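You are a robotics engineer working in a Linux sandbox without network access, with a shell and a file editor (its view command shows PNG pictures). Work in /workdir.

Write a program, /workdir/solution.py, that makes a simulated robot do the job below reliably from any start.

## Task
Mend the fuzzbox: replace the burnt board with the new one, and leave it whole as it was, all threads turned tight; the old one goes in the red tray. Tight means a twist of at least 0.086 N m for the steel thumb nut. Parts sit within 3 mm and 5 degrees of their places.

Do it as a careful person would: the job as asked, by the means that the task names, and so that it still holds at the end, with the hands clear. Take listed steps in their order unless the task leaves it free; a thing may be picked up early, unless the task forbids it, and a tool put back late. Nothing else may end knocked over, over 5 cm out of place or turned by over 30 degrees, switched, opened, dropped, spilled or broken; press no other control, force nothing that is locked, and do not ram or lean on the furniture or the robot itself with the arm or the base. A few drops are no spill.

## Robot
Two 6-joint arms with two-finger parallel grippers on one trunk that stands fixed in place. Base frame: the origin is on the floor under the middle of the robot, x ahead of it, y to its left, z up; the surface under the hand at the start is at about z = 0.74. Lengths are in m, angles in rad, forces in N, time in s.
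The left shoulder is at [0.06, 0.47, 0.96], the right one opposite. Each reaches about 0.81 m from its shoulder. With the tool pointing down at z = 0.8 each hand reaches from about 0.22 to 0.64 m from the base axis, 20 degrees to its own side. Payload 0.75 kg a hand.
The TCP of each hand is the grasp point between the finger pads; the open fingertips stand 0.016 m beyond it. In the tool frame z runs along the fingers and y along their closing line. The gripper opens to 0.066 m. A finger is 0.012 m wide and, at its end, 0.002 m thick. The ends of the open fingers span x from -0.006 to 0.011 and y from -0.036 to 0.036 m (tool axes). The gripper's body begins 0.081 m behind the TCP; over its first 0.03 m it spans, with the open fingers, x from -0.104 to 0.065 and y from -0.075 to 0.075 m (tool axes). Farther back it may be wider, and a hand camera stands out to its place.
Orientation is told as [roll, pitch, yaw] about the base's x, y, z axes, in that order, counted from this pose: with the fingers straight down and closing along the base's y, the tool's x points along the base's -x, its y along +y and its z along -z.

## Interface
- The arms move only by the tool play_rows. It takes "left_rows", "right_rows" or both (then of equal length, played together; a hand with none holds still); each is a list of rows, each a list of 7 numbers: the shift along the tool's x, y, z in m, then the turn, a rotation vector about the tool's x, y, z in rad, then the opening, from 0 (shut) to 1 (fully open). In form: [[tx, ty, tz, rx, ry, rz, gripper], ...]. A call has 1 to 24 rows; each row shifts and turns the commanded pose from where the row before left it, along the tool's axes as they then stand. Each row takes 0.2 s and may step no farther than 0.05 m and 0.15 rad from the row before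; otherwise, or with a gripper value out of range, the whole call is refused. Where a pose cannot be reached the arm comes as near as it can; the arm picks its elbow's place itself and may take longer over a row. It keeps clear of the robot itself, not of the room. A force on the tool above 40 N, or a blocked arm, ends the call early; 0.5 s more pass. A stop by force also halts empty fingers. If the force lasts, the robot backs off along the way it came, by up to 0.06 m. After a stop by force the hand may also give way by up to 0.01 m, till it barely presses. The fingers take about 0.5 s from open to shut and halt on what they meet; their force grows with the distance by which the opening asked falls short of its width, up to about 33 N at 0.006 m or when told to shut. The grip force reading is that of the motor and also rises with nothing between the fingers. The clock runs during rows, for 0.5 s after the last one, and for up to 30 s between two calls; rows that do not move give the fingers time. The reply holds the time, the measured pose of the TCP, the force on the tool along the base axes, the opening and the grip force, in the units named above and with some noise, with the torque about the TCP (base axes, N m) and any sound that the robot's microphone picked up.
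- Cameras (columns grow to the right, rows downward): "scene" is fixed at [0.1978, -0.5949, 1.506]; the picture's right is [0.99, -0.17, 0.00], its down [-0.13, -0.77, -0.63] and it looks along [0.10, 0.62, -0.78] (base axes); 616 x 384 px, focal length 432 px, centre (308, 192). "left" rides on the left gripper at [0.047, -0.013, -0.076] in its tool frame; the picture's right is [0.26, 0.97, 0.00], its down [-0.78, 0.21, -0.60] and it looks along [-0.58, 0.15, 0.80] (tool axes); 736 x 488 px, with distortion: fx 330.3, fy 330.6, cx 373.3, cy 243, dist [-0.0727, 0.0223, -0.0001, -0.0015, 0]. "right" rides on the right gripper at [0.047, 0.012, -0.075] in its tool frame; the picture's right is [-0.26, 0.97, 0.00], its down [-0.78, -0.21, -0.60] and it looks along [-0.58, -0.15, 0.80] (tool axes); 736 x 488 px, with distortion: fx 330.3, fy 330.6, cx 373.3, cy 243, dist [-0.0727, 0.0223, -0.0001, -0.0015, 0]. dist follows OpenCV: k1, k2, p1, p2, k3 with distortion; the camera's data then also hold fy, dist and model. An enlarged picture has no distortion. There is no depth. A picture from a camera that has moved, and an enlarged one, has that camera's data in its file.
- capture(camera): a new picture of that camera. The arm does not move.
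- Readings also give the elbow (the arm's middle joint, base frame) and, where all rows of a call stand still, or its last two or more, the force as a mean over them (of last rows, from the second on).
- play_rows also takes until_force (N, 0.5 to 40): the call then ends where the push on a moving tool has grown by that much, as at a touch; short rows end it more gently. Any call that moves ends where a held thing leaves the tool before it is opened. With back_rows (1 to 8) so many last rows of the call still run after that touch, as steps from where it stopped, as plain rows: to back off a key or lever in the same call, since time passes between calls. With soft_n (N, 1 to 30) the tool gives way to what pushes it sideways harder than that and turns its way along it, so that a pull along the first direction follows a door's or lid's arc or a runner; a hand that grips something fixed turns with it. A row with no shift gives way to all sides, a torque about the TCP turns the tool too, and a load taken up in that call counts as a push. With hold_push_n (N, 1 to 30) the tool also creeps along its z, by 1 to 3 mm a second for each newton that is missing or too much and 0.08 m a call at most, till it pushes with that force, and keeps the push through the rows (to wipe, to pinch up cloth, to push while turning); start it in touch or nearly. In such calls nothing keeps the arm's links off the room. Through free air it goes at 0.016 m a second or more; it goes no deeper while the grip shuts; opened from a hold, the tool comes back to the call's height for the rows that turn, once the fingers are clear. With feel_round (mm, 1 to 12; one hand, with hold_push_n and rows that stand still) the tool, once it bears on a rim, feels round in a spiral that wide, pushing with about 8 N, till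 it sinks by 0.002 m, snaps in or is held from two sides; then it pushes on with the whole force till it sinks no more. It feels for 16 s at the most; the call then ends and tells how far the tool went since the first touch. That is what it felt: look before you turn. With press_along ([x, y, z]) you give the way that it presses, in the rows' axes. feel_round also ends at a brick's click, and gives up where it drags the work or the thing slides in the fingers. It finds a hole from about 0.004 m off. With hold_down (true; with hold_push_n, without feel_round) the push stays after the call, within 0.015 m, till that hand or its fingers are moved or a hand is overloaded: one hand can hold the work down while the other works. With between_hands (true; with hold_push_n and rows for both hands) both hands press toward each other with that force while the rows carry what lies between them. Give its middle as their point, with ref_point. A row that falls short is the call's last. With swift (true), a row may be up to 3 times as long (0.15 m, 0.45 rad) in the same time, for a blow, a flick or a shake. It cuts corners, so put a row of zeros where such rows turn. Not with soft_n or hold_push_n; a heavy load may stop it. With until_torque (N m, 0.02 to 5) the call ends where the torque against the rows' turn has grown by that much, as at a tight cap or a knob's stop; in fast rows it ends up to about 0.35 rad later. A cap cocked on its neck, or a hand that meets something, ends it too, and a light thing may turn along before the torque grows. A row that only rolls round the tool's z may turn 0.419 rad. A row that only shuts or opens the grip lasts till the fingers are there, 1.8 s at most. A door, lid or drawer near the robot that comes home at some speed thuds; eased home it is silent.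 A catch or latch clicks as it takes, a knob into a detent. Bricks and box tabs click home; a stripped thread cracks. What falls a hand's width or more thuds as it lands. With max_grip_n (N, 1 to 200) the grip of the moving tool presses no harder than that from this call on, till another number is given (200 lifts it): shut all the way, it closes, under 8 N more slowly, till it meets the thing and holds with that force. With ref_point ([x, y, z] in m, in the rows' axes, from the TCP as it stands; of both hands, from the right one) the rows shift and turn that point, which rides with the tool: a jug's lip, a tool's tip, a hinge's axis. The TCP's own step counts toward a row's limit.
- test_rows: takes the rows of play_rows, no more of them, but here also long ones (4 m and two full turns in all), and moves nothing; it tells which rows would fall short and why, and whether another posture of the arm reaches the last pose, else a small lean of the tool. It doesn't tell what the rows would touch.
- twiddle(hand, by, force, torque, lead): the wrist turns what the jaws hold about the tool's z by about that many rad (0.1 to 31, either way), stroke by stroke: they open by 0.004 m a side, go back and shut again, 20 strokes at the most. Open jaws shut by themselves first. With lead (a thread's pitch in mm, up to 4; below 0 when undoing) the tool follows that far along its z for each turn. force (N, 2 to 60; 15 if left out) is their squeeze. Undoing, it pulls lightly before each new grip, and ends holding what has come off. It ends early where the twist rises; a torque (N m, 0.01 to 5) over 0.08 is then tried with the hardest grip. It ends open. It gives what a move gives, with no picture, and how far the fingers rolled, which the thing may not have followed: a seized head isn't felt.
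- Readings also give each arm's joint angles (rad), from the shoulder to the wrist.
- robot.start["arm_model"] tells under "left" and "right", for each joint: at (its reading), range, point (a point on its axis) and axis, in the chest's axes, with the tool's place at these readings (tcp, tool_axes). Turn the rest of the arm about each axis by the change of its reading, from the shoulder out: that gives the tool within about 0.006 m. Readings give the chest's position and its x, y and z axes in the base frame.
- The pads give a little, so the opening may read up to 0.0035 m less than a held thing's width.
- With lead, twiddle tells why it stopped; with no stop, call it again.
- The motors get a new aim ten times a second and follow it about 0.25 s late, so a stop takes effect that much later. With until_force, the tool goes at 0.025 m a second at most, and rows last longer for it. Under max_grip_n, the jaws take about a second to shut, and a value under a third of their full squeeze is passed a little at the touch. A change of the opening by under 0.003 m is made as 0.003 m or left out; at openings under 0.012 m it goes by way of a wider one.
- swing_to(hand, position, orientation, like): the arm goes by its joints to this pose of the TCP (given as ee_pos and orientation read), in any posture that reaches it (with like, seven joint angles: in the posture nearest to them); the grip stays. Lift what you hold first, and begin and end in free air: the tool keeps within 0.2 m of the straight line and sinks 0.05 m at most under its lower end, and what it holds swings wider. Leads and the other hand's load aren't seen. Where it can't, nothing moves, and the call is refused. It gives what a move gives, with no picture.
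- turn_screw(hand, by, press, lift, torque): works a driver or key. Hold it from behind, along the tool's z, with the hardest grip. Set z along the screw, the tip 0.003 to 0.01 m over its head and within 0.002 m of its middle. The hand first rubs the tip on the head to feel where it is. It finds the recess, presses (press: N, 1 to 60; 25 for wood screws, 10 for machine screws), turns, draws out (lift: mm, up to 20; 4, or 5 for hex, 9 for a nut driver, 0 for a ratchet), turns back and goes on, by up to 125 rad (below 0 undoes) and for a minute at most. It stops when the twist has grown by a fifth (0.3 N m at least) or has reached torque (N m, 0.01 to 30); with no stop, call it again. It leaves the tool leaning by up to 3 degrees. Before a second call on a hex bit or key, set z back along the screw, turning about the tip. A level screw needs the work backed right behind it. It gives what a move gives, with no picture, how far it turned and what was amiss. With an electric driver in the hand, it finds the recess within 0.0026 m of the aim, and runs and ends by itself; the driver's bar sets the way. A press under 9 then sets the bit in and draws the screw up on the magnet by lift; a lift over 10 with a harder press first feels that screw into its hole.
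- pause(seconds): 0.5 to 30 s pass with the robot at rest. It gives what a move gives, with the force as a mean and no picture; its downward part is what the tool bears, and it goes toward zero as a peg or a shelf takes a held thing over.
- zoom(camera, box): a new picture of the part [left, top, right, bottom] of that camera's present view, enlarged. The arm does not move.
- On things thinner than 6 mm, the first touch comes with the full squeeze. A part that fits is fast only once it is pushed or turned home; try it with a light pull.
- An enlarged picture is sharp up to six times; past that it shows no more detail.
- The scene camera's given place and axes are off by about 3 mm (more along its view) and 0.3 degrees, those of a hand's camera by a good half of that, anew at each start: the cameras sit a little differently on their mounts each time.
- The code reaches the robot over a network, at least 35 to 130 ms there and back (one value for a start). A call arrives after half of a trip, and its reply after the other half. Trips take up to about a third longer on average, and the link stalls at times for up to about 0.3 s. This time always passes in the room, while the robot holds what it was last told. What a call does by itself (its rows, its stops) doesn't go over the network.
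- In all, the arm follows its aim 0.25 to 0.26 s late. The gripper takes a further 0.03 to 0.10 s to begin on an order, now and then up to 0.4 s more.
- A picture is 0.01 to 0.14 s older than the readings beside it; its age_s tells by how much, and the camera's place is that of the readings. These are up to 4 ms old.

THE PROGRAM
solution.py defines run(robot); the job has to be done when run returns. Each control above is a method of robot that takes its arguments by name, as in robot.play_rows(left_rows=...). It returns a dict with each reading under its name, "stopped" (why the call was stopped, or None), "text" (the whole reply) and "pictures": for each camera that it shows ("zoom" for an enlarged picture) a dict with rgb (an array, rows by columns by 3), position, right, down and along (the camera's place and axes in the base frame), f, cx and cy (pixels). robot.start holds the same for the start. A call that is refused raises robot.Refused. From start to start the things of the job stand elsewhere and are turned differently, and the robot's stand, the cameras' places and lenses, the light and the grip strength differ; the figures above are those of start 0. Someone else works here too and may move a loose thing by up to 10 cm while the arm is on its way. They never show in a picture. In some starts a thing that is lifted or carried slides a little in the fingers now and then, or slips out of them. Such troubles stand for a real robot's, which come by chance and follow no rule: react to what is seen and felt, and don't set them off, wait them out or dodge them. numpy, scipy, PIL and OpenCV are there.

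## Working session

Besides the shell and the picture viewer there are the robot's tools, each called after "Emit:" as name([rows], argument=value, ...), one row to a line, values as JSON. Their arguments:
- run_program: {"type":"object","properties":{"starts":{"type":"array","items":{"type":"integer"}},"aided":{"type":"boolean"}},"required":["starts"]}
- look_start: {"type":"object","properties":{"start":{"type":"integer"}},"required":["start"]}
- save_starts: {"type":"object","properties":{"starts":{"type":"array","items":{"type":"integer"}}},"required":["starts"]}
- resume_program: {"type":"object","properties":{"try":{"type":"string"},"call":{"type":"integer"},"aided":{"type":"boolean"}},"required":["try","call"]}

Start 0 reads:
clock: 0.0
left_ee_pos: [0.3325, 0.1212, 1.0422]
left_orientation: [0.014, 0.012, -0.004]
left_contact_force: [-0.2, 1.2, 0.2]
left_wrist_torque: [0.04, 0.02, -0.01]
left_gripper_width: 0.066
left_gripper_force: 0.0
left_joint angles: [0.908, 0.305, 0.0, 1.22, 0.002, 1.637, 0.902]
left_elbow: [0.1511, 0.354, 1.2279]
right_ee_pos: [0.2728, -0.0942, 1.0773]
right_orientation: [-0.019, 0.011, 0.005]
right_contact_force: [0.7, -0.4, 0.5]
right_wrist_torque: [-0.02, 0.0, 0.01]
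right_gripper_width: 0.066
right_gripper_force: 0.1
right_joint angles: [1.056, 0.278, 0.0, 1.143, 0.002, 1.742, 1.049]
right_elbow: [0.1289, -0.3491, 1.232]
chest position: [-0.0, 0.0, 0.9599]
chest axes: [[1.0, 0.0, 0.0], [0.0, 1.0, 0.0], [0.0, 0.0, 1.0]]
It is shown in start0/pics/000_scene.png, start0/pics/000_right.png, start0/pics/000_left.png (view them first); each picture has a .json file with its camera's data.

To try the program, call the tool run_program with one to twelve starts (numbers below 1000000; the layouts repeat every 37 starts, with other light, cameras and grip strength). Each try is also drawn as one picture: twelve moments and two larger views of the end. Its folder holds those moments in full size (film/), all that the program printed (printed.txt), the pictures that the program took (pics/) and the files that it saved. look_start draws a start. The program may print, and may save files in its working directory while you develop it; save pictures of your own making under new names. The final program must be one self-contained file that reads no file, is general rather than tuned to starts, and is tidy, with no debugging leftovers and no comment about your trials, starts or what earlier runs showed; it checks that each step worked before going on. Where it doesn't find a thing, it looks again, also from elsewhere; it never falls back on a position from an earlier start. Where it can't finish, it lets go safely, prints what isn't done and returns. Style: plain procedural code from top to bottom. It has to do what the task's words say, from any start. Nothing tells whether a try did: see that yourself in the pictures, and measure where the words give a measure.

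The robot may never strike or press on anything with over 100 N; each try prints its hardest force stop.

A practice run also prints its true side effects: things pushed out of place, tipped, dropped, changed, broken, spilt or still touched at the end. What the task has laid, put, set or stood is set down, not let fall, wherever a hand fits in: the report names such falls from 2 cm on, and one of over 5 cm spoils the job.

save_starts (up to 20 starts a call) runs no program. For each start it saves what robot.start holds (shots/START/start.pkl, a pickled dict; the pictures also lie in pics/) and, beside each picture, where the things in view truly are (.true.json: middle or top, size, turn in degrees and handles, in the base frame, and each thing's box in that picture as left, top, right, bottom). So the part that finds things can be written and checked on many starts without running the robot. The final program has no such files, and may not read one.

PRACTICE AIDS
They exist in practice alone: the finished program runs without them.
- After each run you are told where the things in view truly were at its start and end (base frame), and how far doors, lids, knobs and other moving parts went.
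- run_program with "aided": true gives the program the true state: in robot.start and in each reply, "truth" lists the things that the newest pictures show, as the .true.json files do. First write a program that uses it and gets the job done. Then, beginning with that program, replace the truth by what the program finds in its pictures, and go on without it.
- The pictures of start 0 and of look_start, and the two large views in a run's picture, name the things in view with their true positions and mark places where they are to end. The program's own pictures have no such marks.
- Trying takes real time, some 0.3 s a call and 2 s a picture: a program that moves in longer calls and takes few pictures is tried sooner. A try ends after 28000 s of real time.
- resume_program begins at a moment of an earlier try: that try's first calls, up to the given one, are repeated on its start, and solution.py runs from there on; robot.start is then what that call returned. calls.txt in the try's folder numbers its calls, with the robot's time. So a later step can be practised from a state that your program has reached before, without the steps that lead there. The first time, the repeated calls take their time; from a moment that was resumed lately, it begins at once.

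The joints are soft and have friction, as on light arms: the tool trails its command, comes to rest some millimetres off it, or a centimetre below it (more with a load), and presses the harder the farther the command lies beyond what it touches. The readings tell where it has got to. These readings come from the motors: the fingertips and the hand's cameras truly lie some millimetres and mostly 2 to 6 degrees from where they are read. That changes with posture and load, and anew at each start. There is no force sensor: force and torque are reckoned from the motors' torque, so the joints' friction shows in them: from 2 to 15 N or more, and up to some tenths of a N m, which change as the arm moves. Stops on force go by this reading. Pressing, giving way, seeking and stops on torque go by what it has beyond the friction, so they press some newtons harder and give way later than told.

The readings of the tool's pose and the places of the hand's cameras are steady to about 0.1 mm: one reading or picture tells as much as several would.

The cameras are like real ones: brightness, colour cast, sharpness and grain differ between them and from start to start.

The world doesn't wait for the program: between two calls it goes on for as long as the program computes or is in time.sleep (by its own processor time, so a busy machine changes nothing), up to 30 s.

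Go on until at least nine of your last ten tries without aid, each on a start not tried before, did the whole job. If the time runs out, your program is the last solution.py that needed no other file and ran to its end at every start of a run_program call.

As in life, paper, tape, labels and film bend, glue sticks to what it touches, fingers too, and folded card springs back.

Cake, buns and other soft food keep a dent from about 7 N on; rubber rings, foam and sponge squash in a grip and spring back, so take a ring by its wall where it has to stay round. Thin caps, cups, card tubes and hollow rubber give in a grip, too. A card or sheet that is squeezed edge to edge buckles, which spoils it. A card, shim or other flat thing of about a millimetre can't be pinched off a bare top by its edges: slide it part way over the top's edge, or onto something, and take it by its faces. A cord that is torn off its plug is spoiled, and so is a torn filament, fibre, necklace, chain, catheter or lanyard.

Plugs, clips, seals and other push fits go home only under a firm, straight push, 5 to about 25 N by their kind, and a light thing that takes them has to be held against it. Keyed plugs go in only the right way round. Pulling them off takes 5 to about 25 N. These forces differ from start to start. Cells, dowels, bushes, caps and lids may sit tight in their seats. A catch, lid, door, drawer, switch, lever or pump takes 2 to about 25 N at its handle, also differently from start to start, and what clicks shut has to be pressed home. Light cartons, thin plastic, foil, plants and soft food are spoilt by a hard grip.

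```bash
cd /workdir; ls -laR . | head -50; cat start0/pics/*.json; nproc; free -g; python3 -c "import cv2,scipy,numpy;print(cv2.__version__,scipy.__version__,numpy.__version__)"
```

```text
.:
total 16
drwxr-xr-x  4 agent agent 4096 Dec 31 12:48 .
drwxr-xr-x 22 root  root  4096 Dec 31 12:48 ..
drwxr-xr-x  2 agent agent 4096 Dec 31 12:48 pics
drwxr-xr-x  3 agent agent 4096 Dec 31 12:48 start0

./pics:
total 8
drwxr-xr-x 2 agent agent 4096 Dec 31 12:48 .
drwxr-xr-x 4 agent agent 4096 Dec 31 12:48 ..

./start0:
total 12
drwxr-xr-x 3 agent agent 4096 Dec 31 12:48 .
drwxr-xr-x 4 agent agent 4096 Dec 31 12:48 ..
drwxr-xr-x 2 agent agent 4096 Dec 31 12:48 pics

./start0/pics:
total 1260
drwxr-xr-x 2 agent agent   4096 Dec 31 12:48 .
drwxr-xr-x 3 agent agent   4096 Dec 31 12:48 ..
-rw-r--r-- 1 agent agent    278 Jan  1  1970 000_left.json
-rw-r--r-- 1 agent agent 453897 Jan  1  1970 000_left.png
-rw-r--r-- 1 agent agent    280 Jan  1  1970 000_right.json
-rw-r--r-- 1 agent agent 452791 Jan  1  1970 000_right.png
-rw-r--r-- 1 agent agent    197 Jan  1  1970 000_scene.json
-rw-r--r-- 1 agent agent 358189 Jan  1  1970 000_scene.png
{"position": [0.2865, 0.1076, 1.1179], "right": [-0.2524, 0.9675, 0.0173], "down": [0.7837, 0.1939, 0.5901], "along": [0.5675, 0.1625, -0.8071], "f": 330.3, "cx": 373.3, "cy": 243.0, "fy": 330.6, "dist": [-0.0727, 0.0223, -0.0001, -0.0015, 0], "model": "radial", "age_s": 0.026}{"position": [0.226, -0.0807, 1.1526], "right": [0.2512, 0.9677, -0.0206], "down": [0.7828, -0.1906, 0.5923], "along": [0.5693, -0.1649, -0.8054], "f": 330.3, "cx": 373.3, "cy": 243.0, "fy": 330.6, "dist": [-0.0727, 0.0223, -0.0001, -0.0015, 0], "model": "radial", "age_s": 0.027}{"position": [0.1978, -0.5949, 1.506], "right": [0.9863, -0.1652, 0.0], "down": [-0.1288, -0.7691, -0.626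], "along": [0.1034, 0.6174, -0.7798], "f": 431.7, "cx": 308.0, "cy": 192.0, "age_s": 0.087}2
               total        used        free      shared  buff/cache   available
Mem:               3           0           3           0           0           3
Swap:              0           0           0
4.12.0 1.16.1 2.3.5
```

View /workdir/start0/pics/000_scene.png

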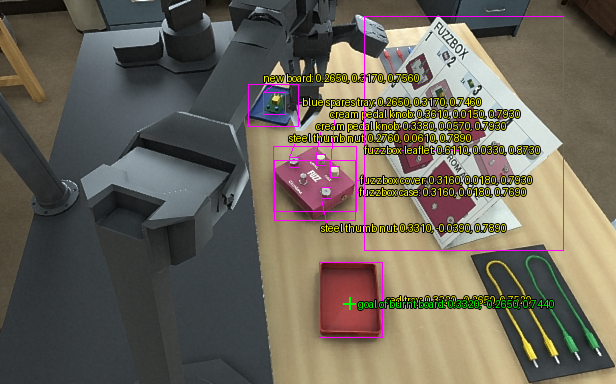

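View /workdir/start0/pics/000_right.png

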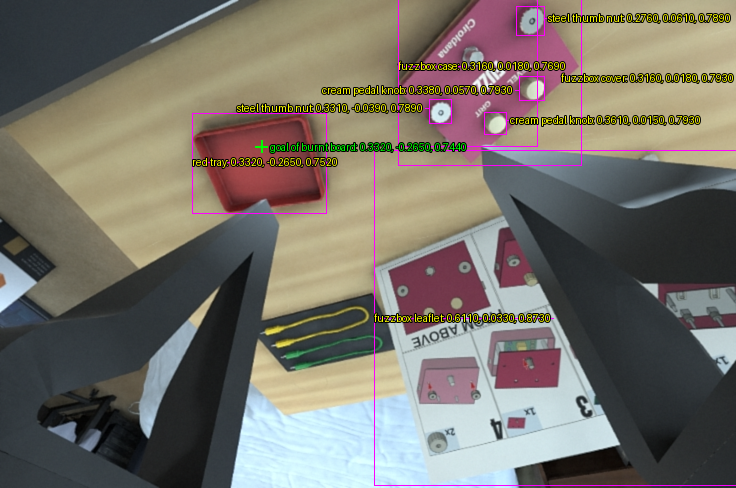

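View /workdir/start0/pics/000_left.png

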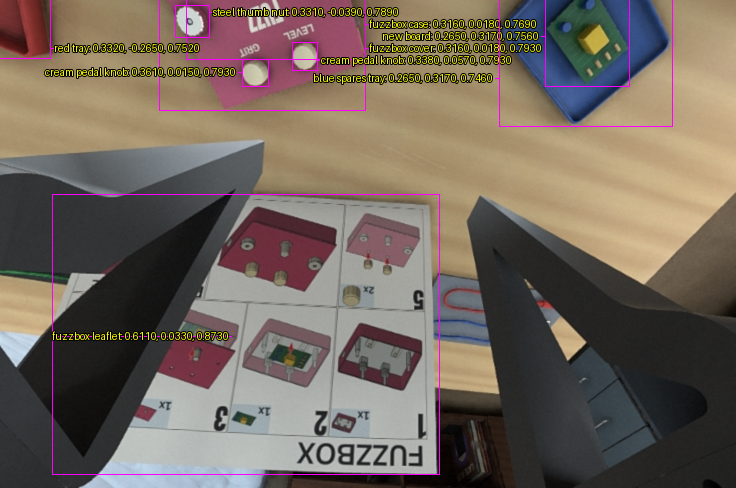

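Emit:
save_starts(starts=[0,1,2,3,4,5,6,7,8,9,10,11,12,13,14,15,16,17,18,19])

```text
shots/0: start.pkl, pics/000_scene.true.json, pics/000_right.true.json, pics/000_left.true.json
shots/1: start.pkl, pics/000_scene.true.json, pics/000_right.true.json, pics/000_left.true.json
shots/2: start.pkl, pics/000_scene.true.json, pics/000_right.true.json, pics/000_left.true.json
shots/3: start.pkl, pics/000_scene.true.json, pics/000_right.true.json, pics/000_left.true.json
shots/4: start.pkl, pics/000_scene.true.json, pics/000_right.true.json, pics/000_left.true.json
shots/5: start.pkl, pics/000_scene.true.json, pics/000_right.true.json, pics/000_left.true.json
shots/6: start.pkl, pics/000_scene.true.json, pics/000_right.true.json, pics/000_left.true.json
shots/7: start.pkl, pics/000_scene.true.json, pics/000_right.true.json, pics/000_left.true.json
shots/8: start.pkl, pics/000_scene.true.json, pics/000_right.true.json, pics/000_left.true.json
shots/9: start.pkl, pics/000_scene.true.json, pics/000_right.true.json, pics/000_left.true.json
shots/10: start.pkl, pics/000_scene.true.json, pics/000_right.true.json, pics/000_left.true.json
shots/11: start.pkl, pics/000_scene.true.json, pics/000_right.true.json, pics/000_left.true.json
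shots/12: start.pkl, pics/000_scene.true.json, pics/000_right.true.json, pics/000_left.true.json
shots/13: start.pkl, pics/000_scene.true.json, pics/000_right.true.json, pics/000_left.true.json
shots/14: start.pkl, pics/000_scene.true.json, pics/000_right.true.json, pics/000_left.true.json
shots/15: start.pkl, pics/000_scene.true.json, pics/000_right.true.json, pics/000_left.true.json
shots/16: start.pkl, pics/000_scene.true.json, pics/000_right.true.json, pics/000_left.true.json
shots/17: start.pkl, pics/000_scene.true.json, pics/000_right.true.json, pics/000_left.true.json
shots/18: start.pkl, pics/000_scene.true.json, pics/000_right.true.json, pics/000_left.true.json
shots/19: start.pkl, pics/000_scene.true.json, pics/000_right.true.json, pics/000_left.true.json
```

```bash
cd /workdir; ls -R shots | head -30; cat shots/0/pics/*scene*.true.json
```

```text
shots:
0
1
10
11
12
13
14
15
16
17
18
19
2
3
4
5
6
7
8
9

shots/0:
pics
start.pkl

shots/0/pics:
000_left.json
000_left.png
000_left.true.json
{"time_s": 0.0, "things": [{"name": "fuzzbox case", "centre": [0.316, 0.018, 0.769], "size": [0.151, 0.12, 0.058], "yaw": -61.0, "tilt": 0, "foot_top_z": [0.74, 0.797], "box": [274, 160, 355, 220]}, {"name": "fuzzbox cover", "centre": [0.316, 0.018, 0.793], "size": [0.145, 0.12, 0.026], "yaw": -61.0, "tilt": 0, "foot_top_z": [0.78, 0.806], "box": [273, 146, 356, 211]}, {"name": "new board", "centre": [0.265, 0.317, 0.756], "size": [0.076, 0.046, 0.024], "yaw": -118.0, "tilt": 0, "foot_top_z": [0.744, 0.768], "box": [263, 92, 285, 114]}, {"name": "steel thumb nut", "centre": [0.276, 0.061, 0.789], "size": [0.022, 0.022, 0.013], "yaw": -61.0, "tilt": 0, "foot_top_z": [0.783, 0.796], "box": [289, 157, 299, 167]}, {"name": "steel thumb nut", "centre": [0.331, -0.039, 0.789], "size":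 [0.022, 0.022, 0.013], "yaw": -61.0, "tilt": 0, "foot_top_z": [0.783, 0.796], "box": [321, 187, 331, 198]}, {"name": "cream pedal knob", "centre": [0.338, 0.057, 0.793], "size": [0.02, 0.02, 0.016], "yaw": -61.0, "tilt": 0, "foot_top_z": [0.785, 0.801], "box": [316, 154, 325, 165]}, {"name": "cream pedal knob", "centre": [0.361, 0.015, 0.793], "size": [0.02, 0.02, 0.016], "yaw": -61.0, "tilt": 0, "foot_top_z": [0.785, 0.801], "box": [330, 166, 339, 177]}, {"name": "red tray", "top": [0.332, -0.265, 0.744], "size": [0.13, 0.1], "yaw": -101.0}, {"name": "fuzzbox leaflet", "centre": [0.611, 0.033, 0.873], "size": [0.42, 0.193, 0.265], "yaw": -82.0, "tilt": 0, "foot_top_z": [0.74, 1.005], "box": [364, 16, 563, 250]}, {"name": "blue spares tray", "centre": [0.265, 0.317, 0.746], "size": [0.14, 0.11, 0.012], "yaw": -118.0, "tilt": 0, "foot_top_z": [0.74, 0.752], "box": [248, 84, 298, 126]}, {"name": "red tray", "centre": [0.332, -0.265, 0.752], "size": [0.14, 0.11, 0.025], "yaw": -101.0, "tilt": 0, "foot_top_z": [0.74, 0.765], "box": [319, 262, 382, 337]}]}
```

Emit:
save_starts(starts=[20,21,22,23,24,25,26,27,28,29,30,31,32,33,34,35,36])

```text
shots/20: start.pkl, pics/000_scene.true.json, pics/000_right.true.json, pics/000_left.true.json
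shots/21: start.pkl, pics/000_scene.true.json, pics/000_right.true.json, pics/000_left.true.json
shots/22: start.pkl, pics/000_scene.true.json, pics/000_right.true.json, pics/000_left.true.json
shots/23: start.pkl, pics/000_scene.true.json, pics/000_right.true.json, pics/000_left.true.json
shots/24: start.pkl, pics/000_scene.true.json, pics/000_right.true.json, pics/000_left.true.json
shots/25: start.pkl, pics/000_scene.true.json, pics/000_right.true.json, pics/000_left.true.json
shots/26: start.pkl, pics/000_scene.true.json, pics/000_right.true.json, pics/000_left.true.json
shots/27: start.pkl, pics/000_scene.true.json, pics/000_right.true.json, pics/000_left.true.json
shots/28: start.pkl, pics/000_scene.true.json, pics/000_right.true.json, pics/000_left.true.json
shots/29: start.pkl, pics/000_scene.true.json, pics/000_right.true.json, pics/000_left.true.json
shots/30: start.pkl, pics/000_scene.true.json, pics/000_right.true.json, pics/000_left.true.json
shots/31: start.pkl, pics/000_scene.true.json, pics/000_right.true.json, pics/000_left.true.json
shots/32: start.pkl, pics/000_scene.true.json, pics/000_right.true.json, pics/000_left.true.json
shots/33: start.pkl, pics/000_scene.true.json, pics/000_right.true.json, pics/000_left.true.json
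shots/34: start.pkl, pics/000_scene.true.json, pics/000_right.true.json, pics/000_left.true.json
shots/35: start.pkl, pics/000_scene.true.json, pics/000_right.true.json, pics/000_left.true.json
shots/36: start.pkl, pics/000_scene.true.json, pics/000_right.true.json, pics/000_left.true.json
```

```bash
cd /workdir; python3 -c "
import pickle,json
s=pickle.load(open('shots/0/start.pkl','rb'))
for k,v in s.items():
    if k=='pictures':
        for c,p in v.items(): print(c,{a:(b if a!='rgb' else b.shape) for a,b in p.items()})
    else: print(k,repr(v))
for i in range(37):
    T={}
    for c in ['scene','left','right']:
        for t in json.load(open(f'shots/{i}/pics/000_{c}.true.json'))['things']:
            if 'centre' in t: T[(t['name'],tuple(t['centre']))]=t
    print(i, ' | '.join(f\"{t['name'].split()[-2][:4]+t['name'].split()[-1][:5]} {t['centre'][:2]} {t['yaw']}\" for t in T.values() if 'nut' not in t['name'] and 'knob' not in t['name'] and 'cover' not in t['name']))
"
```

```text
stopped None
text 'clock: 0.0\nleft_ee_pos: [0.3325, 0.1212, 1.0422]\nleft_orientation: [0.014, 0.012, -0.004]\nleft_contact_force: [-0.2, 1.2, 0.2]\nleft_wrist_torque: [0.04, 0.02, -0.01]\nleft_gripper_width: 0.066\nleft_gripper_force: 0.0\nleft_joint angles: [0.908, 0.305, 0.0, 1.22, 0.002, 1.637, 0.902]\nleft_elbow: [0.1511, 0.354, 1.2279]\nright_ee_pos: [0.2728, -0.0942, 1.0773]\nright_orientation: [-0.019, 0.011, 0.005]\nright_contact_force: [0.7, -0.4, 0.5]\nright_wrist_torque: [-0.02, 0.0, 0.01]\nright_gripper_width: 0.066\nright_gripper_force: 0.1\nright_joint angles: [1.056, 0.278, 0.0, 1.143, 0.002, 1.742, 1.049]\nright_elbow: [0.1289, -0.3491, 1.232]\nchest position: [-0.0, 0.0, 0.9599]\nchest axes: [[1.0, 0.0, 0.0], [0.0, 1.0, 0.0], [0.0, 0.0, 1.0]]'
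clock 0.0
left_ee_pos [0.3325, 0.1212, 1.0422]
left_orientation [0.014, 0.012, -0.004]
left_contact_force [-0.2, 1.2, 0.2]
left_wrist_torque [0.04, 0.02, -0.01]
left_gripper_width 0.066
left_gripper_force 0.0
left_joint angles [0.908, 0.305, 0.0, 1.22, 0.002, 1.637, 0.902]
left_elbow [0.1511, 0.354, 1.2279]
right_ee_pos [0.2728, -0.0942, 1.0773]
right_orientation [-0.019, 0.011, 0.005]
right_contact_force [0.7, -0.4, 0.5]
right_wrist_torque [-0.02, 0.0, 0.01]
right_gripper_width 0.066
right_gripper_force 0.1
right_joint angles [1.056, 0.278, 0.0, 1.143, 0.002, 1.742, 1.049]
right_elbow [0.1289, -0.3491, 1.232]
chest position [-0.0, 0.0, 0.9599]
chest axes [[1.0, 0.0, 0.0], [0.0, 1.0, 0.0], [0.0, 0.0, 1.0]]
scene {'position': array([ 0.1978, -0.5949,  1.506 ]), 'right': array([ 0.9863, -0.1652,  0.    ]), 'down': array([-0.1288, -0.7691, -0.626 ]), 'along': array([ 0.1034,  0.6174, -0.7798]), 'f': 431.7, 'cx': 308.0, 'cy': 192.0, 'age_s': 0.087, 'rgb': (384, 616, 3)}
right {'position': array([ 0.226 , -0.0807,  1.1526]), 'right': array([ 0.2512,  0.9677, -0.0206]), 'down': array([ 0.7828, -0.1906,  0.5923]), 'along': array([ 0.5693, -0.1649, -0.8054]), 'f': 330.3, 'cx': 373.3, 'cy': 243.0, 'fy': 330.6, 'dist': array([-0.0727,  0.0223, -0.0001, -0.0015,  0.    ]), 'model': 'radial', 'age_s': 0.027, 'rgb': (488, 736, 3)}
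left {'position': array([0.2865, 0.1076, 1.1179]), 'right': array([-0.2524,  0.9675,  0.0173]), 'down': array([0.7837, 0.1939, 0.5901]), 'along': array([ 0.5675,  0.1625, -0.8071]), 'f': 330.3, 'cx': 373.3, 'cy': 243.0, 'fy': 330.6, 'dist': array([-0.0727,  0.0223, -0.0001, -0.0015,  0.    ]), 'model': 'radial', 'age_s': 0.026, 'rgb': (488, 736, 3)}
arm_model {'left': {'at': [0.90705, 0.30526, 0.00017, 1.21929, 0.00157, 1.63694, 0.90286], 'range': [[-3.05433, 3.05433], [-1.81514, 1.22173], [0.0, 0.0], [0.03491, 3.10669], [-3.05433, 3.05433], [-1.8326, 2.19911], [-3.05433, 3.05433]], 'point': [[0.06, 0.47, -0.0481], [0.06, 0.47, 0.0], [0.06, 0.47, 0.0], [0.1505, 0.3543, 0.2682], [0.2736, 0.1969, 0.2775], [0.3351, 0.1182, 0.2821], [0.3337, 0.1197, 0.1774]], 'axis': [[0.0, 0.0, -1.0], [0.7877, 0.616, 0.0], [0.0, 0.0, 0.0], [0.7877, 0.616, 0.0], [-0.6154, 0.7869, -0.0462], [0.7878, 0.616, -0.0016], [0.0135, -0.0146, 0.9998]], 'slides': [False, False, False, False, False, False, False], 'tcp': [0.3325, 0.1211, 0.0824], 'tool_axes': [[-0.9999, 0.0035, 0.0128], [0.0037, 0.9999, 0.0146], [-0.0127, 0.0146, -0.9998]]}, 'right': {'at': [1.05505, 0.27751, 0.0, 1.14389, 0.00105, 1.74236, 1.04964], 'range': [[-3.05433, 3.05433], [-1.81514, 1.22173], [0.0, 0.0], [0.03491, 3.10669], [-3.05433, 3.05433], [-1.8326, 2.19911], [-3.05433, 3.05433]], 'point': [[0.06, -0.47, -0.048], [0.06, -0.47, 0.0], [0.06, -0.47, 0.0], [0.1288, -0.3487, 0.2722], [0.2263, -0.1766, 0.302], [0.2751, -0.0906, 0.3169], [0.2738, -0.0926, 0.2122]], 'axis': [[0.0, 0.0, 1.0], [-0.8699, 0.4932, 0.0], [0.0, 0.0, 0.0], [-0.8699, 0.4932, 0.0], [0.4877, 0.8602, 0.1489], [-0.87, 0.493, 0.001], [-0.0117, -0.0187, -0.9998]], 'slides': [False, False, False, False, False, False, False], 'tcp': [0.2728, -0.0943, 0.1172], 'tool_axes':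 [[-0.9999, -0.0048, 0.011], [-0.005, 0.9998, -0.0186], [-0.0109, -0.0187, -0.9998]]}}
0 fuzzcase [0.316, 0.018] -61.0 | newboard [0.265, 0.317] -118.0 | fuzzleafl [0.611, 0.033] -82.0 | spartray [0.265, 0.317] -118.0 | redtray [0.332, -0.265] -101.0Traceback (most recent call last):
  File "<string>", line 13, in <module>
    print(i, ' | '.join(f"{t['name'].split()[-2][:4]+t['name'].split()[-1][:5]} {t['centre'][:2]} {t['yaw']}" for t in T.values() if 'nut' not in t['name'] and 'knob' not in t['name'] and 'cover' not in t['name']))
             ~~~~~~~~~~^^^^^^^^^^^^^^^^^^^^^^^^^^^^^^^^^^^^^^^^^^^^^^^^^^^^^^^^^^^^^^^^^^^^^^^^^^^^^^^^^^^^^^^^^^^^^^^^^^^^^^^^^^^^^^^^^^^^^^^^^^^^^^^^^^^^^^^^^^^^^^^^^^^^^^^^^^^^^^^^^^^^^^^^^^^^^^^^^^^^^^^^^^^^^^
  File "<string>", line 13, in <genexpr>
    print(i, ' | '.join(f"{t['name'].split()[-2][:4]+t['name'].split()[-1][:5]} {t['centre'][:2]} {t['yaw']}" for t in T.values() if 'nut' not in t['name'] and 'knob' not in t['name'] and 'cover' not in t['name']))
                                                                                                   ~^^^^^^^
KeyError: 'yaw'
```

```bash
cd /workdir; mkdir -p dev; cat > dev/tru.py <<'E'
import pickle,json
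def truth(i):
    T={}
    for c in ['scene','left','right']:
        for t in json.load(open(f'/workdir/shots/{i}/pics/000_{c}.true.json'))['things']:
            if 'centre' in t: T[(t['name'],tuple(t['centre']))]=t
    return list(T.values())
def start(i): return pickle.load(open(f'/workdir/shots/{i}/start.pkl','rb'))
E
cd dev; python3 -c "
from tru import *
import numpy as np
names={}
for i in range(37):
    T=truth(i)
    for t in T: names.setdefault(t['name'],set()).add(tuple(t['size']))
    print(i, ' | '.join(f\"{t['name'].split()[-2][:4]+t['name'].split()[-1][:5]} {t['centre'][0]:.2f} {t['centre'][1]:.2f} {t.get('yaw')}\" for t in T if 'nut' not in t['name'] and 'knob' not in t['name'] and 'cover' not in t['name'] and 'spares' not in t['name']))
for k,v in names.items(): print(k,v)
"
python3 -c "
import cv2,numpy as np
from tru import *
ims=[cv2.resize(start(i)['pictures']['scene']['rgb'][:,:,::-1],None,fx=.75,fy=.75) for i in range(16)]
cv2.imwrite('/tmp/a.png',np.vstack([np.hstack(ims[r*4:r*4+4]) for r in range(4)]))
"
```

```text
0 fuzzcase 0.32 0.02 -61.0 | newboard 0.27 0.32 -118.0 | fuzzleafl 0.61 0.03 -82.0 | redtray 0.33 -0.27 -101.0Traceback (most recent call last):
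  File "<string>", line 7, in <module>
    for t in T: names.setdefault(t['name'],set()).add(tuple(t['size']))
                                                            ~^^^^^^^^
KeyError: 'size'
```

View /tmp/a.png

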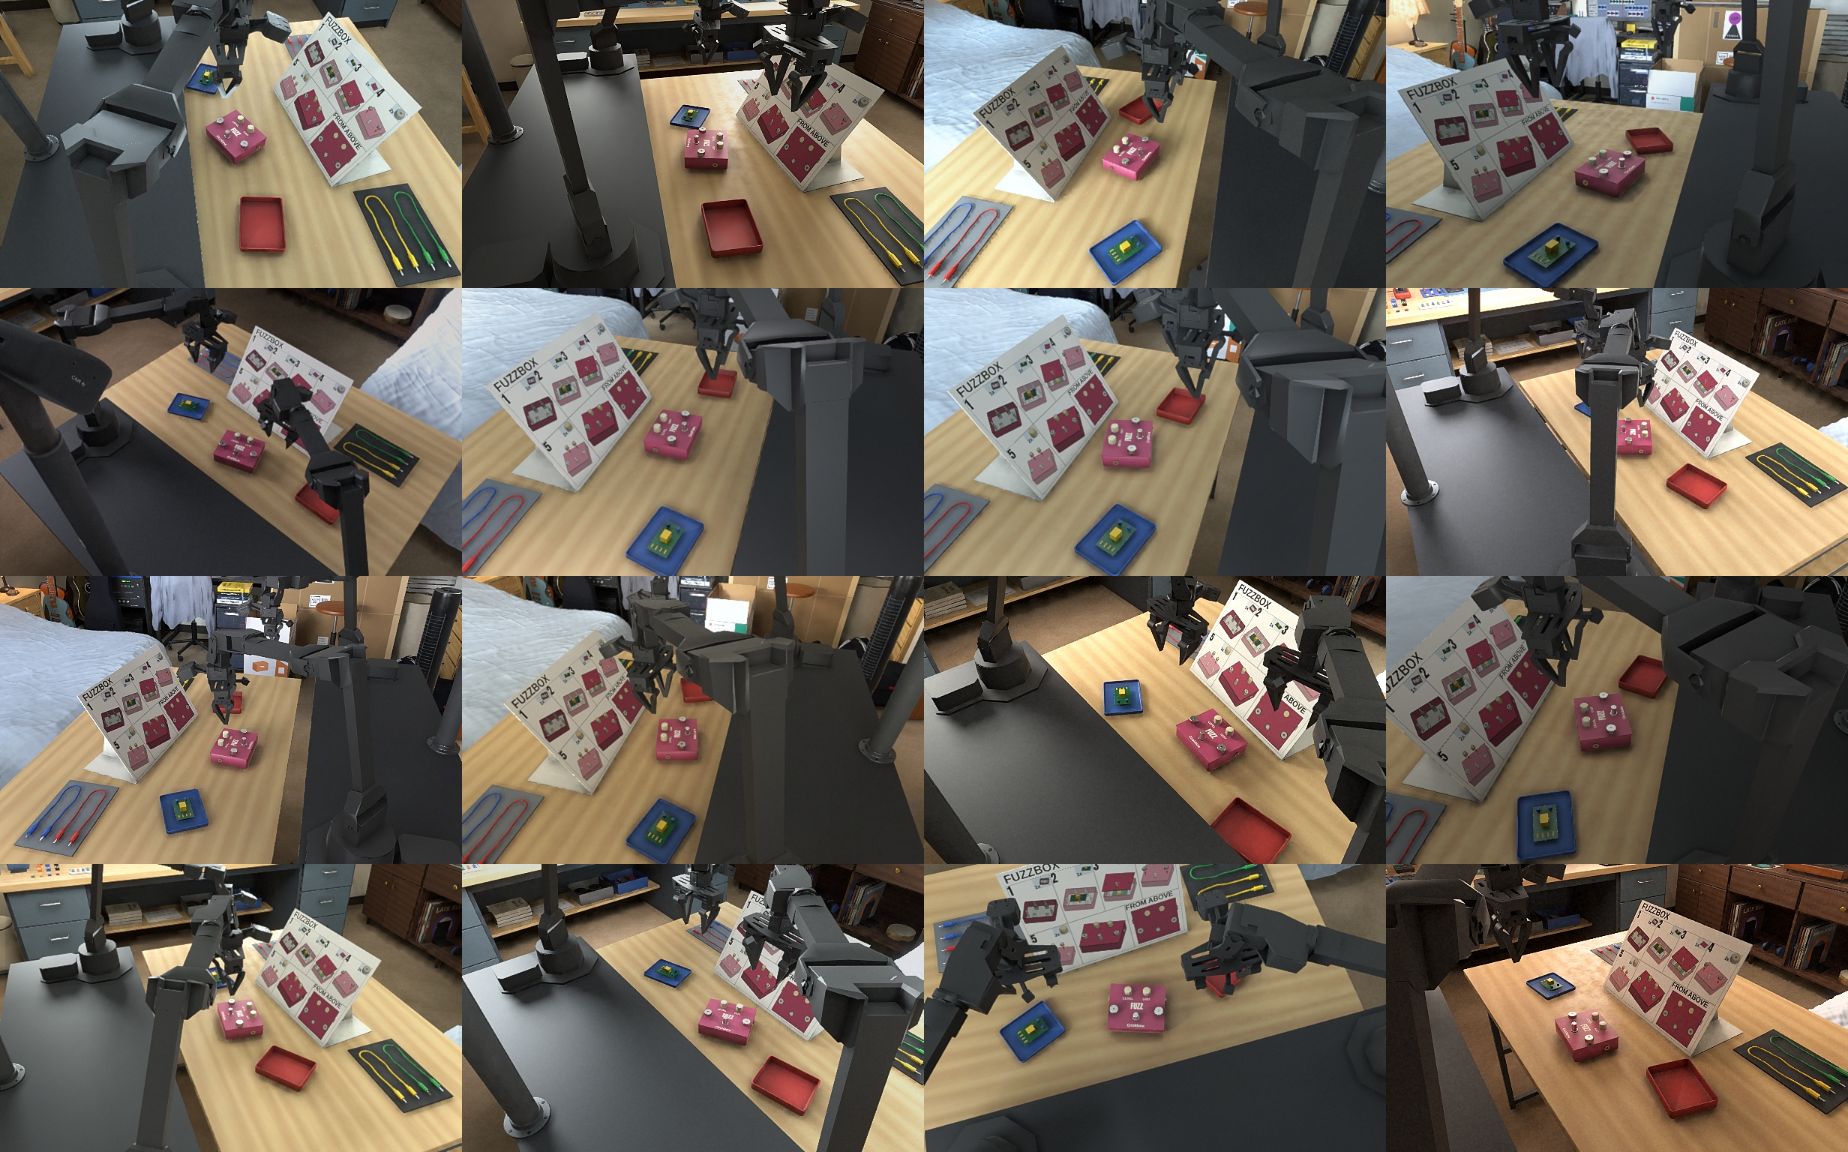

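```bash
cd /workdir/dev; python3 -c "
from tru import *
import numpy as np
names={}
for i in range(37):
    T=truth(i)
    for t in T: names.setdefault(t['name'],set()).add((tuple(t.get('size',())),tuple(t.get('foot_top_z',()))))
    s=start(i)
    print(i, ' | '.join(f\"{t['name'].split()[-1][:5]} {t['centre'][0]:.2f} {t['centre'][1]:.2f} {t.get('yaw')}\" for t in T if 'size' in t and 'nut' not in t['name'] and 'knob' not in t['name'] and 'cover' not in t['name'] and 'spares' not in t['name']), s['chest position'][2], s['arm_model']['left']['point'][1])
for k,v in names.items(): print(k,v)
print([t for t in truth(1) if 'size' not in t])
for i in range(6):
  s=start(i)
  print(s['left_ee_pos'],s['right_ee_pos'],s['left_orientation'],s['right_orientation'],[(s['pictures'][c]['f'],s['pictures'][c]['cx'],s['pictures'][c]['rgb'].shape) for c in ['left','right','scene']])
"
```

```text
0 case 0.32 0.02 -61.0 | board 0.27 0.32 -118.0 | leafl 0.61 0.03 -82.0 | tray 0.33 -0.27 -101.0 0.9599 [0.06, 0.47, 0.0]
1 case 0.34 -0.07 -105.0 | board 0.34 0.15 -120.0 | leafl 0.61 -0.07 -84.0 | tray 0.32 -0.36 -94.0 | plug 0.62 -0.52 0.0 | mat 0.68 -0.43 -90.0 | plug 0.66 -0.52 0.0 0.9599 [0.06, 0.47, 0.0]
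2 case 0.44 -0.02 -105.0 | board 0.37 0.28 -127.0 | tray 0.49 -0.29 -116.0 | leafl 0.69 -0.02 -91.0 0.9599 [0.06, 0.47, 0.0]
3 case 0.37 0.07 -103.0 | board 0.38 0.36 -109.0 | tray 0.33 -0.18 -59.0 | leafl 0.65 0.10 -94.0 0.9602 [0.06, 0.47, 0.0]
4 case 0.35 0.11 -72.0 | board 0.40 0.41 -66.0 | tray 0.39 -0.20 -91.0 | leafl 0.62 0.12 -94.0 | plug 0.62 -0.32 0.0 | mat 0.68 -0.23 -90.0 0.9599 [0.06, 0.47, 0.0]
5 case 0.42 -0.04 -90.0 | board 0.33 0.26 -101.0 | tray 0.38 -0.35 -87.0 | plug 0.67 -0.47 0.0 | leafl 0.66 -0.01 -92.0 | mat 0.73 -0.39 -90.0 | plug 0.71 -0.47 0.0 0.9601 [0.06, 0.47, 0.0]
6 case 0.47 -0.04 -73.0 | board 0.39 0.23 -104.0 | tray 0.39 -0.27 -96.0 | leafl 0.68 -0.02 -90.0 0.96 [0.06, 0.47, 0.0]
7 case 0.43 0.03 -120.0 | board 0.42 0.27 -74.0 | tray 0.48 -0.25 -73.0 | leafl 0.69 0.05 -91.0 0.9601 [0.06, 0.47, 0.0]
8 case 0.41 0.04 -94.0 | board 0.49 0.33 -61.0 | tray 0.50 -0.27 -81.0 | leafl 0.72 0.03 -99.0 0.96 [0.06, 0.47, 0.0]
9 case 0.33 0.01 -75.0 | board 0.28 0.30 -106.0 | tray 0.34 -0.29 -68.0 | leafl 0.58 0.03 -90.0 | plug 0.62 -0.42 0.0 | mat 0.68 -0.34 -90.0 | plug 0.66 -0.42 0.0 0.9602 [0.06, 0.47, 0.0]
10 case 0.38 -0.00 -97.0 | board 0.31 0.29 -122.0 | tray 0.27 -0.24 -82.0 | leafl 0.61 0.04 -99.0 | plug 0.62 -0.42 0.0 | mat 0.68 -0.34 -90.0 | plug 0.66 -0.42 0.0 0.9599 [0.06, 0.47, 0.0]
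11 case 0.35 0.04 -67.0 | board 0.39 0.33 -67.0 | tray 0.27 -0.17 -104.0 | leafl 0.62 0.10 -92.0 0.9601 [0.06, 0.47, 0.0]
12 case 0.44 0.12 -98.0 | board 0.45 0.41 -84.0 | tray 0.49 -0.12 -53.0 | leafl 0.71 0.14 -84.0 0.9599 [0.06, 0.47, 0.0]
13 case 0.35 0.00 -58.0 | board 0.36 0.33 -70.0 | tray 0.32 -0.24 -74.0 | leafl 0.59 0.02 -91.0 0.96 [0.06, 0.47, 0.0]
14 case 0.35 0.08 -108.0 | board 0.37 0.36 -66.0 | tray 0.40 -0.19 -62.0 | leafl 0.62 0.10 -85.0 0.96 [0.06, 0.47, 0.0]
15 case 0.46 0.03 -96.0 | board 0.50 0.34 -82.0 0.9599 [0.06, 0.47, 0.0]
16 case 0.41 0.05 -101.0 | board 0.32 0.39 -117.0 | tray 0.43 -0.25 -113.0 | leafl 0.67 0.08 -91.0 0.9598 [0.06, 0.47, 0.0]
17 case 0.36 -0.06 -97.0 | board 0.35 0.22 -122.0 | tray 0.36 -0.32 -116.0 | leafl 0.64 -0.07 -93.0 | plug 0.67 -0.52 0.0 0.96 [0.06, 0.47, 0.0]
18 case 0.32 -0.03 -115.0 | board 0.39 0.22 -114.0 | leafl 0.59 0.00 -92.0 | tray 0.35 -0.28 -68.0 0.96 [0.06, 0.47, 0.0]
19 case 0.38 -0.06 -79.0 | board 0.35 0.24 -68.0 | tray 0.27 -0.28 -74.0 | leafl 0.59 -0.03 -90.0 | plug 0.62 -0.47 0.0 | mat 0.68 -0.39 -90.0 | plug 0.66 -0.47 0.0 0.96 [0.06, 0.47, 0.0]
20 case 0.38 0.01 -67.0 | board 0.32 0.32 -82.0 | tray 0.35 -0.29 -98.0 | leafl 0.67 0.03 -83.0 0.9601 [0.06, 0.47, 0.0]
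21 case 0.40 0.02 -92.0 | board 0.38 0.35 -64.0 | tray 0.45 -0.28 -80.0 | leafl 0.66 0.03 -82.0 | plug 0.67 0.49 0.0 0.96 [0.06, 0.47, 0.0]
22 case 0.39 0.12 -80.0 | board 0.27 0.36 -65.0 | tray 0.31 -0.13 -104.0 | leafl 0.60 0.14 -93.0 | plug 0.62 0.59 0.0 | mat 0.68 0.51 -90.0 | plug 0.66 0.59 0.0 0.9602 [0.06, 0.47, 0.0]
23 case 0.34 -0.01 -82.0 | board 0.32 0.23 -105.0 | tray 0.36 -0.34 -84.0 | leafl 0.59 -0.03 -90.0 0.96 [0.06, 0.47, 0.0]
24 case 0.42 0.02 -80.0 | board 0.39 0.26 -86.0 | tray 0.41 -0.28 -94.0 | leafl 0.66 0.02 -91.0 | plug 0.67 -0.42 0.0 0.96 [0.06, 0.47, 0.0]
25 case 0.39 0.11 -80.0 | board 0.32 0.41 -68.0 | tray 0.29 -0.15 -120.0 | leafl 0.60 0.13 -85.0 0.9601 [0.06, 0.47, 0.0]
26 case 0.48 0.08 -107.0 | board 0.50 0.41 -123.0 | tray 0.50 -0.20 -68.0 0.9599 [0.06, 0.47, 0.0]
27 case 0.40 -0.06 -108.0 | board 0.40 0.27 -53.0 | tray 0.43 -0.31 -76.0 | leafl 0.67 -0.00 -88.0 0.9598 [0.06, 0.47, 0.0]
28 case 0.45 0.02 -87.0 | board 0.48 0.28 -83.0 | tray 0.46 -0.27 -79.0 0.9601 [0.06, 0.47, 0.0]
29 case 0.37 0.04 -90.0 | board 0.39 0.28 -67.0 | tray 0.40 -0.27 -125.0 | leafl 0.61 0.04 -95.0 0.9601 [0.06, 0.47, 0.0]
30 case 0.40 -0.03 -105.0 | board 0.36 0.21 -123.0 | tray 0.41 -0.29 -110.0 | leafl 0.65 -0.03 -92.0 0.9598 [0.06, 0.47, 0.0]
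31 case 0.40 0.06 -109.0 | board 0.37 0.38 -72.0 | tray 0.34 -0.17 -56.0 | leafl 0.64 0.08 -87.0 0.9601 [0.06, 0.47, 0.0]
32 case 0.32 0.05 -52.0 | board 0.37 0.40 -85.0 | tray 0.32 -0.17 -91.0 | leafl 0.59 0.08 -91.0 | plug 0.62 0.54 0.0 | mat 0.68 0.46 -90.0 | plug 0.66 0.54 0.0 0.96 [0.06, 0.47, 0.0]
33 case 0.44 0.11 -104.0 | board 0.33 0.39 -113.0 | leafl 0.64 0.13 -90.0 | tray 0.33 -0.18 -54.0 0.9602 [0.06, 0.47, 0.0]
34 case 0.47 0.14 -83.0 | board 0.50 0.40 -120.0 | tray 0.42 -0.17 -71.0 | leafl 0.71 0.12 -88.0 0.96 [0.06, 0.47, 0.0]
35 case 0.33 0.03 -82.0 | board 0.34 0.34 -63.0 | tray 0.38 -0.30 -75.0 | leafl 0.61 0.04 -97.0 0.9601 [0.06, 0.47, 0.0]
36 case 0.46 0.11 -102.0 | board 0.45 0.45 -105.0 | tray 0.43 -0.16 -111.0 | leafl 0.72 0.14 -96.0 0.9599 [0.06, 0.47, 0.0]
fuzzbox case {((0.151, 0.12, 0.058), (0.74, 0.797))}
fuzzbox cover {((0.145, 0.12, 0.026), (0.78, 0.806))}
new board {((0.076, 0.046, 0.024), (0.744, 0.768))}
steel thumb nut {((0.022, 0.022, 0.013), (0.783, 0.796))}
cream pedal knob {((0.02, 0.02, 0.016), (0.785, 0.801))}
fuzzbox leaflet {((0.42, 0.193, 0.265), (0.74, 1.005))}
blue spares tray {((0.14, 0.11, 0.012), (0.74, 0.752))}
red tray {((0.14, 0.11, 0.025), (0.74, 0.765))}
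yellow patch lead {((), ())}
yellow plug {((0.012, 0.012, 0.05), (0.743, 0.759))}
black cable mat {((0.25, 0.16, 0.005), (0.74, 0.745))}
red patch lead {((), ())}
green patch lead {((), ())}
red plug {((0.012, 0.012, 0.05), (0.743, 0.759))}
grey cable mat {((0.25, 0.16, 0.005), (0.74, 0.745))}
[{'name': 'yellow patch lead', 'centre': [0.641, -0.41, 0.748], 'corners': [[0.621, -0.493, 0.751], [0.661, -0.493, 0.751], [0.652, -0.34, 0.747], [0.624, -0.339, 0.747]], 'top_z': 0.751, 'box': [324, 218, 434, 258]}]
[0.3325, 0.1212, 1.0422] [0.2728, -0.0942, 1.0773] [0.014, 0.012, -0.004] [-0.019, 0.011, 0.005] [(330.3, 373.3, (488, 736, 3)), (330.3, 373.3, (488, 736, 3)), (431.7, 308.0, (384, 616, 3))]
[0.3506, 0.0357, 1.0064] [0.4029, -0.3634, 1.0677] [0.021, 0.014, -0.005] [-0.007, 0.019, 0.003] [(330.3, 373.3, (488, 736, 3)), (330.3, 373.3, (488, 736, 3)), (427.3, 308.0, (384, 616, 3))]
[0.3198, 0.1506, 1.0648] [0.3232, -0.1427, 0.9938] [0.016, 0.016, -0.001] [-0.017, 0.012, 0.005] [(330.3, 373.3, (488, 736, 3)), (330.3, 373.3, (488, 736, 3)), (414.6, 308.0, (384, 616, 3))]
[0.404, 0.3091, 1.0451] [0.2744, -0.089, 1.059] [0.009, 0.016, -0.002] [-0.018, 0.012, 0.007] [(330.3, 373.3, (488, 736, 3)), (330.3, 373.3, (488, 736, 3)), (497.6, 308.0, (384, 616, 3))]
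[0.3402, 0.2437, 1.0868] [0.3489, -0.0397, 0.9554] [0.012, 0.016, -0.004] [-0.019, 0.014, 0.005] [(330.3, 373.3, (488, 736, 3)), (330.3, 373.3, (488, 736, 3)), (527.5, 308.0, (384, 616, 3))]
[0.2841, 0.0514, 1.047] [0.422, -0.3, 1.0123] [0.021, 0.013, -0.005] [-0.011, 0.018, 0.004] [(330.3, 373.3, (488, 736, 3)), (330.3, 373.3, (488, 736, 3)), (475.4, 308.0, (384, 616, 3))]
```

```bash
cd /workdir; cat > dev/base0.py <<'E'
import numpy as np, cv2, pickle, json
from scipy.spatial.transform import Rotation as Rot
R0=np.diag([-1.,1,-1])
def pose(r,h):
    return np.array(r[h+'_ee_pos']), Rot.from_euler('xyz',r[h+'_orientation']).as_matrix()@R0
def ori(R): return list(map(float,Rot.from_matrix(R@R0.T).as_euler('xyz')))
E
cat dev/base0.py > solution.py; cat >> solution.py <<'E'
import os,sys
def run(robot):
    print(os.getcwd(), os.listdir('.'), sys.version, os.cpu_count())
    print([a for a in dir(robot) if not a.startswith('_')])
    s=robot.start
    print(s.keys())
    print(s['truth'])
    r=robot.zoom(camera='scene',box=[90,90,280,280]); print(r.keys(), r['text']); print({k:v for k,v in r['pictures']['zoom'].items() if k!='rgb'}, r['pictures']['zoom']['rgb'].shape)
    r=robot.swing_to(hand='right',position=[0.3,-0.3,1.0],orientation=[0,0,0]); print(r['text'])
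    r=robot.swing_to(hand='left',position=[0.5,0.03,0.98],orientation=[0,-0.3,-0.26]); print(r['text'])
    r=robot.capture(camera='left'); print(r['text'])
    r=robot.swing_to(hand='left',position=[0.36,0.04,0.86],orientation=[0,0.3,-0.26]); print(r['text'])
    r=robot.capture(camera='left'); print(r['text'])
    r=robot.zoom(camera='left',box=[200,0,550,232]); print(r['text']); print({k:v for k,v in r['pictures']['zoom'].items() if k!='rgb'}, r['pictures']['zoom']['rgb'].shape)
    r=robot.play_rows(left_rows=[[0,0,0,0,0,0,0.5]]); print(r.keys(), r['text'], r.get('pictures',{}).keys())
E
```

```text
(no output)
```

Emit:
run_program(starts=[8], aided=true)

```text
start 8: the program crashed; ended at 2 s after 3 calls; force stops 0; side effects: none; picture: runs/003_start8/film.png
truly, at the start (base frame, m): fuzzbox case middle [0.41, 0.042, 0.769], turned -94.0 degrees; fuzzbox cover middle [0.41, 0.042, 0.793], turned -94.0 degrees; new board middle [0.49, 0.33, 0.756], turned -61.0 degrees; steel thumb nut middle [0.4, 0.1, 0.789], turned -94.0 degrees; steel thumb nut middle [0.391, -0.014, 0.789], turned -94.0 degrees; cream pedal knob middle [0.449, 0.063, 0.793], turned -94.0 degrees; cream pedal knob middle [0.446, 0.015, 0.793], turned -94.0 degrees; red tray top [0.503, -0.265, 0.744], turned -81.0 degrees; blue spares tray middle [0.49, 0.33, 0.746], turned -61.0 degrees; red tray middle [0.503, -0.265, 0.752], turned -81.0 degrees; fuzzbox leaflet middle [0.721, 0.031, 0.873], turned -99.0 degrees
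truly, at the end (base frame, m): fuzzbox case middle [0.41, 0.042, 0.769], turned -94.0 degrees; fuzzbox cover middle [0.41, 0.042, 0.793], turned -94.0 degrees; new board middle [0.49, 0.33, 0.756], turned -61.0 degrees; steel thumb nut middle [0.4, 0.1, 0.789], turned -94.0 degrees; steel thumb nut middle [0.391, -0.014, 0.789], turned -94.0 degrees; cream pedal knob middle [0.449, 0.063, 0.793], turned -94.0 degrees; cream pedal knob middle [0.446, 0.015, 0.793], turned -94.0 degrees; red tray top [0.503, -0.265, 0.744], turned -81.0 degrees; blue spares tray middle [0.49, 0.33, 0.746], turned -61.0 degrees; red tray middle [0.503, -0.265, 0.752], turned -81.0 degrees; fuzzbox leaflet middle [0.721, 0.031, 0.873], turned -99.0 degrees
0.016], 'yaw': -94.0, 'tilt': 0, 'foot_top_z': [0.785, 0.801]}, {'name': 'cream pedal knob', 'centre': [0.446, 0.015, 0.793], 'size': [0.02, 0.02, 0.016], 'yaw': -94.0, 'tilt': 0, 'foot_top_z': [0.785, 0.801]}, {'name': 'red tray', 'top': [0.503, -0.265, 0.744], 'size': [0.13, 0.1], 'yaw': -81.0}, {'name': 'blue spares tray', 'centre': [0.49, 0.33, 0.746], 'size': [0.14, 0.11, 0.012], 'yaw': -61.0, 'tilt': 0, 'foot_top_z': [0.74, 0.752]}, {'name': 'red tray', 'centre': [0.503, -0.265, 0.752], 'size': [0.14, 0.11, 0.025], 'yaw': -81.0, 'tilt': 0, 'foot_top_z': [0.74, 0.765]}, {'name': 'fuzzbox leaflet', 'centre': [0.721, 0.031, 0.873], 'size': [0.42, 0.193, 0.265], 'yaw': -99.0, 'tilt': 0, 'foot_top_z': [0.74, 1.005]}]
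dict_keys(['stopped', 'text', '2.02 times; it has an f, cx and cy of its own', 'truth', 'pictures']) 2.02 times; it has an f, cx and cy of its own
{'position': array([0.1993, 1.0551, 1.5108]), 'right': array([-0.9762, -0.2167,  0.    ]), 'down': array([-0.1143,  0.5148, -0.8496]), 'along': array([ 0.1841, -0.8294, -0.5274]), 'f': 1066.1, 'cx': 556.6, 'cy': 206.1, 'age_s': 0.106} (384, 616, 3)
clock: 1.7
left_ee_pos: [0.3999, 0.2009, 0.9899]
left_orientation: [0.016, 0.016, -0.003]
left_contact_force: [0.6, -0.1, 1.0]
left_wrist_torque: [-0.02, 0.05, -0.05]
left_gripper_width: 0.066
left_gripper_force: 0.0
left_joint angles: [0.67, 0.283, 0.0, 1.428, -0.002, 1.454, 0.667]
left_elbow: [0.1701, 0.3822, 1.231]
right_ee_pos: [0.2993, -0.2986, 0.9942]
right_orientation: [-0.014, 0.021, -0.002]
right_contact_force: [5.6, 5.5, 1.8]
right_wrist_torque: [-0.03, 0.09, -0.1]
right_gripper_width: 0.066
right_gripper_force: 0.1
right_joint angles: [0.621, -0.169, 0.0, 1.983, 0.002, 1.354, 0.621]
right_elbow: [0.0669, -0.465, 1.266]
chest position: [-0.0001, -0.0001, 0.96]
chest axes: [[1.0, 0.0, 0.0], [0.0, 1.0, 0.0], [0.0, 0.0, 1.0]]
Traceback (most recent call last):
  File "solution.py", line 16, in run
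    r=robot.swing_to(hand='left',position=[0.5,0.03,0.98],orientation=[0,-0.3,-0.26]); print(r['text'])
Refused: it found no way there; nothing moved
```

```bash
cd /workdir; ls -R runs; cut -c1-600 runs/003_start8/printed.txt | head -5; cat runs/003_start8/calls.txt
```

```text
runs:
003_start8

runs/003_start8:
calls.txt
film
film.png
pics
printed.txt
solution.py

runs/003_start8/film:
00_0s.png
01_0s.png
02_0s.png
03_0s.png
04_0s.png
05_0s.png
06_2s.png
07_2s.png
08_2s.png
09_2s.png
10_2s.png
11_2s.png

runs/003_start8/pics:
000_left.json
000_left.png
000_right.json
000_right.png
000_scene.json
000_scene.png
001_zoom.json
001_zoom.png
/workdir/runs/003_start8 ['.link', 'solution.py', 'printed.txt', 'pics'] 3.13.15 (main, Aug  5 2026, 12:25:43) [GCC 15.3.0] 2
['Refused', 'start']
dict_keys(['stopped', 'text', 'clock', 'left_ee_pos', 'left_orientation', 'left_contact_force', 'left_wrist_torque', 'left_gripper_width', 'left_gripper_force', 'left_joint angles', 'left_elbow', 'right_ee_pos', 'right_orientation', 'right_contact_force', 'right_wrist_torque', 'right_gripper_width', 'right_gripper_force', 'right_joint angles', 'right_elbow', 'chest position', 'chest axes', 'truth', 'pictures', 'arm_model'])
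[{'name': 'fuzzbox case', 'centre': [0.41, 0.042, 0.769], 'size': [0.151, 0.12, 0.058], 'yaw': -94.0, 'tilt': 0, 'foot_top_z': [0.74, 0.797]}, {'name': 'fuzzbox cover', 'centre': [0.41, 0.042, 0.793], 'size': [0.145, 0.12, 0.026], 'yaw': -94.0, 'tilt': 0, 'foot_top_z': [0.78, 0.806]}, {'name': 'new board', 'centre': [0.49, 0.33, 0.756], 'size': [0.076, 0.046, 0.024], 'yaw': -61.0, 'tilt': 0, 'foot_top_z': [0.744, 0.768]}, {'name': 'steel thumb nut', 'centre': [0.4, 0.1, 0.789], 'size': [0.022, 0.022, 0.013], 'yaw': -94.0, 'tilt': 0, 'foot_top_z': [0.783, 0.796]}, {'name': 'steel thumb nut', 'c
dict_keys(['stopped', 'text', '2.02 times; it has an f, cx and cy of its own', 'truth', 'pictures']) 2.02 times; it has an f, cx and cy of its own
1 0.1 s zoom
2 1.7 s swing_to
```

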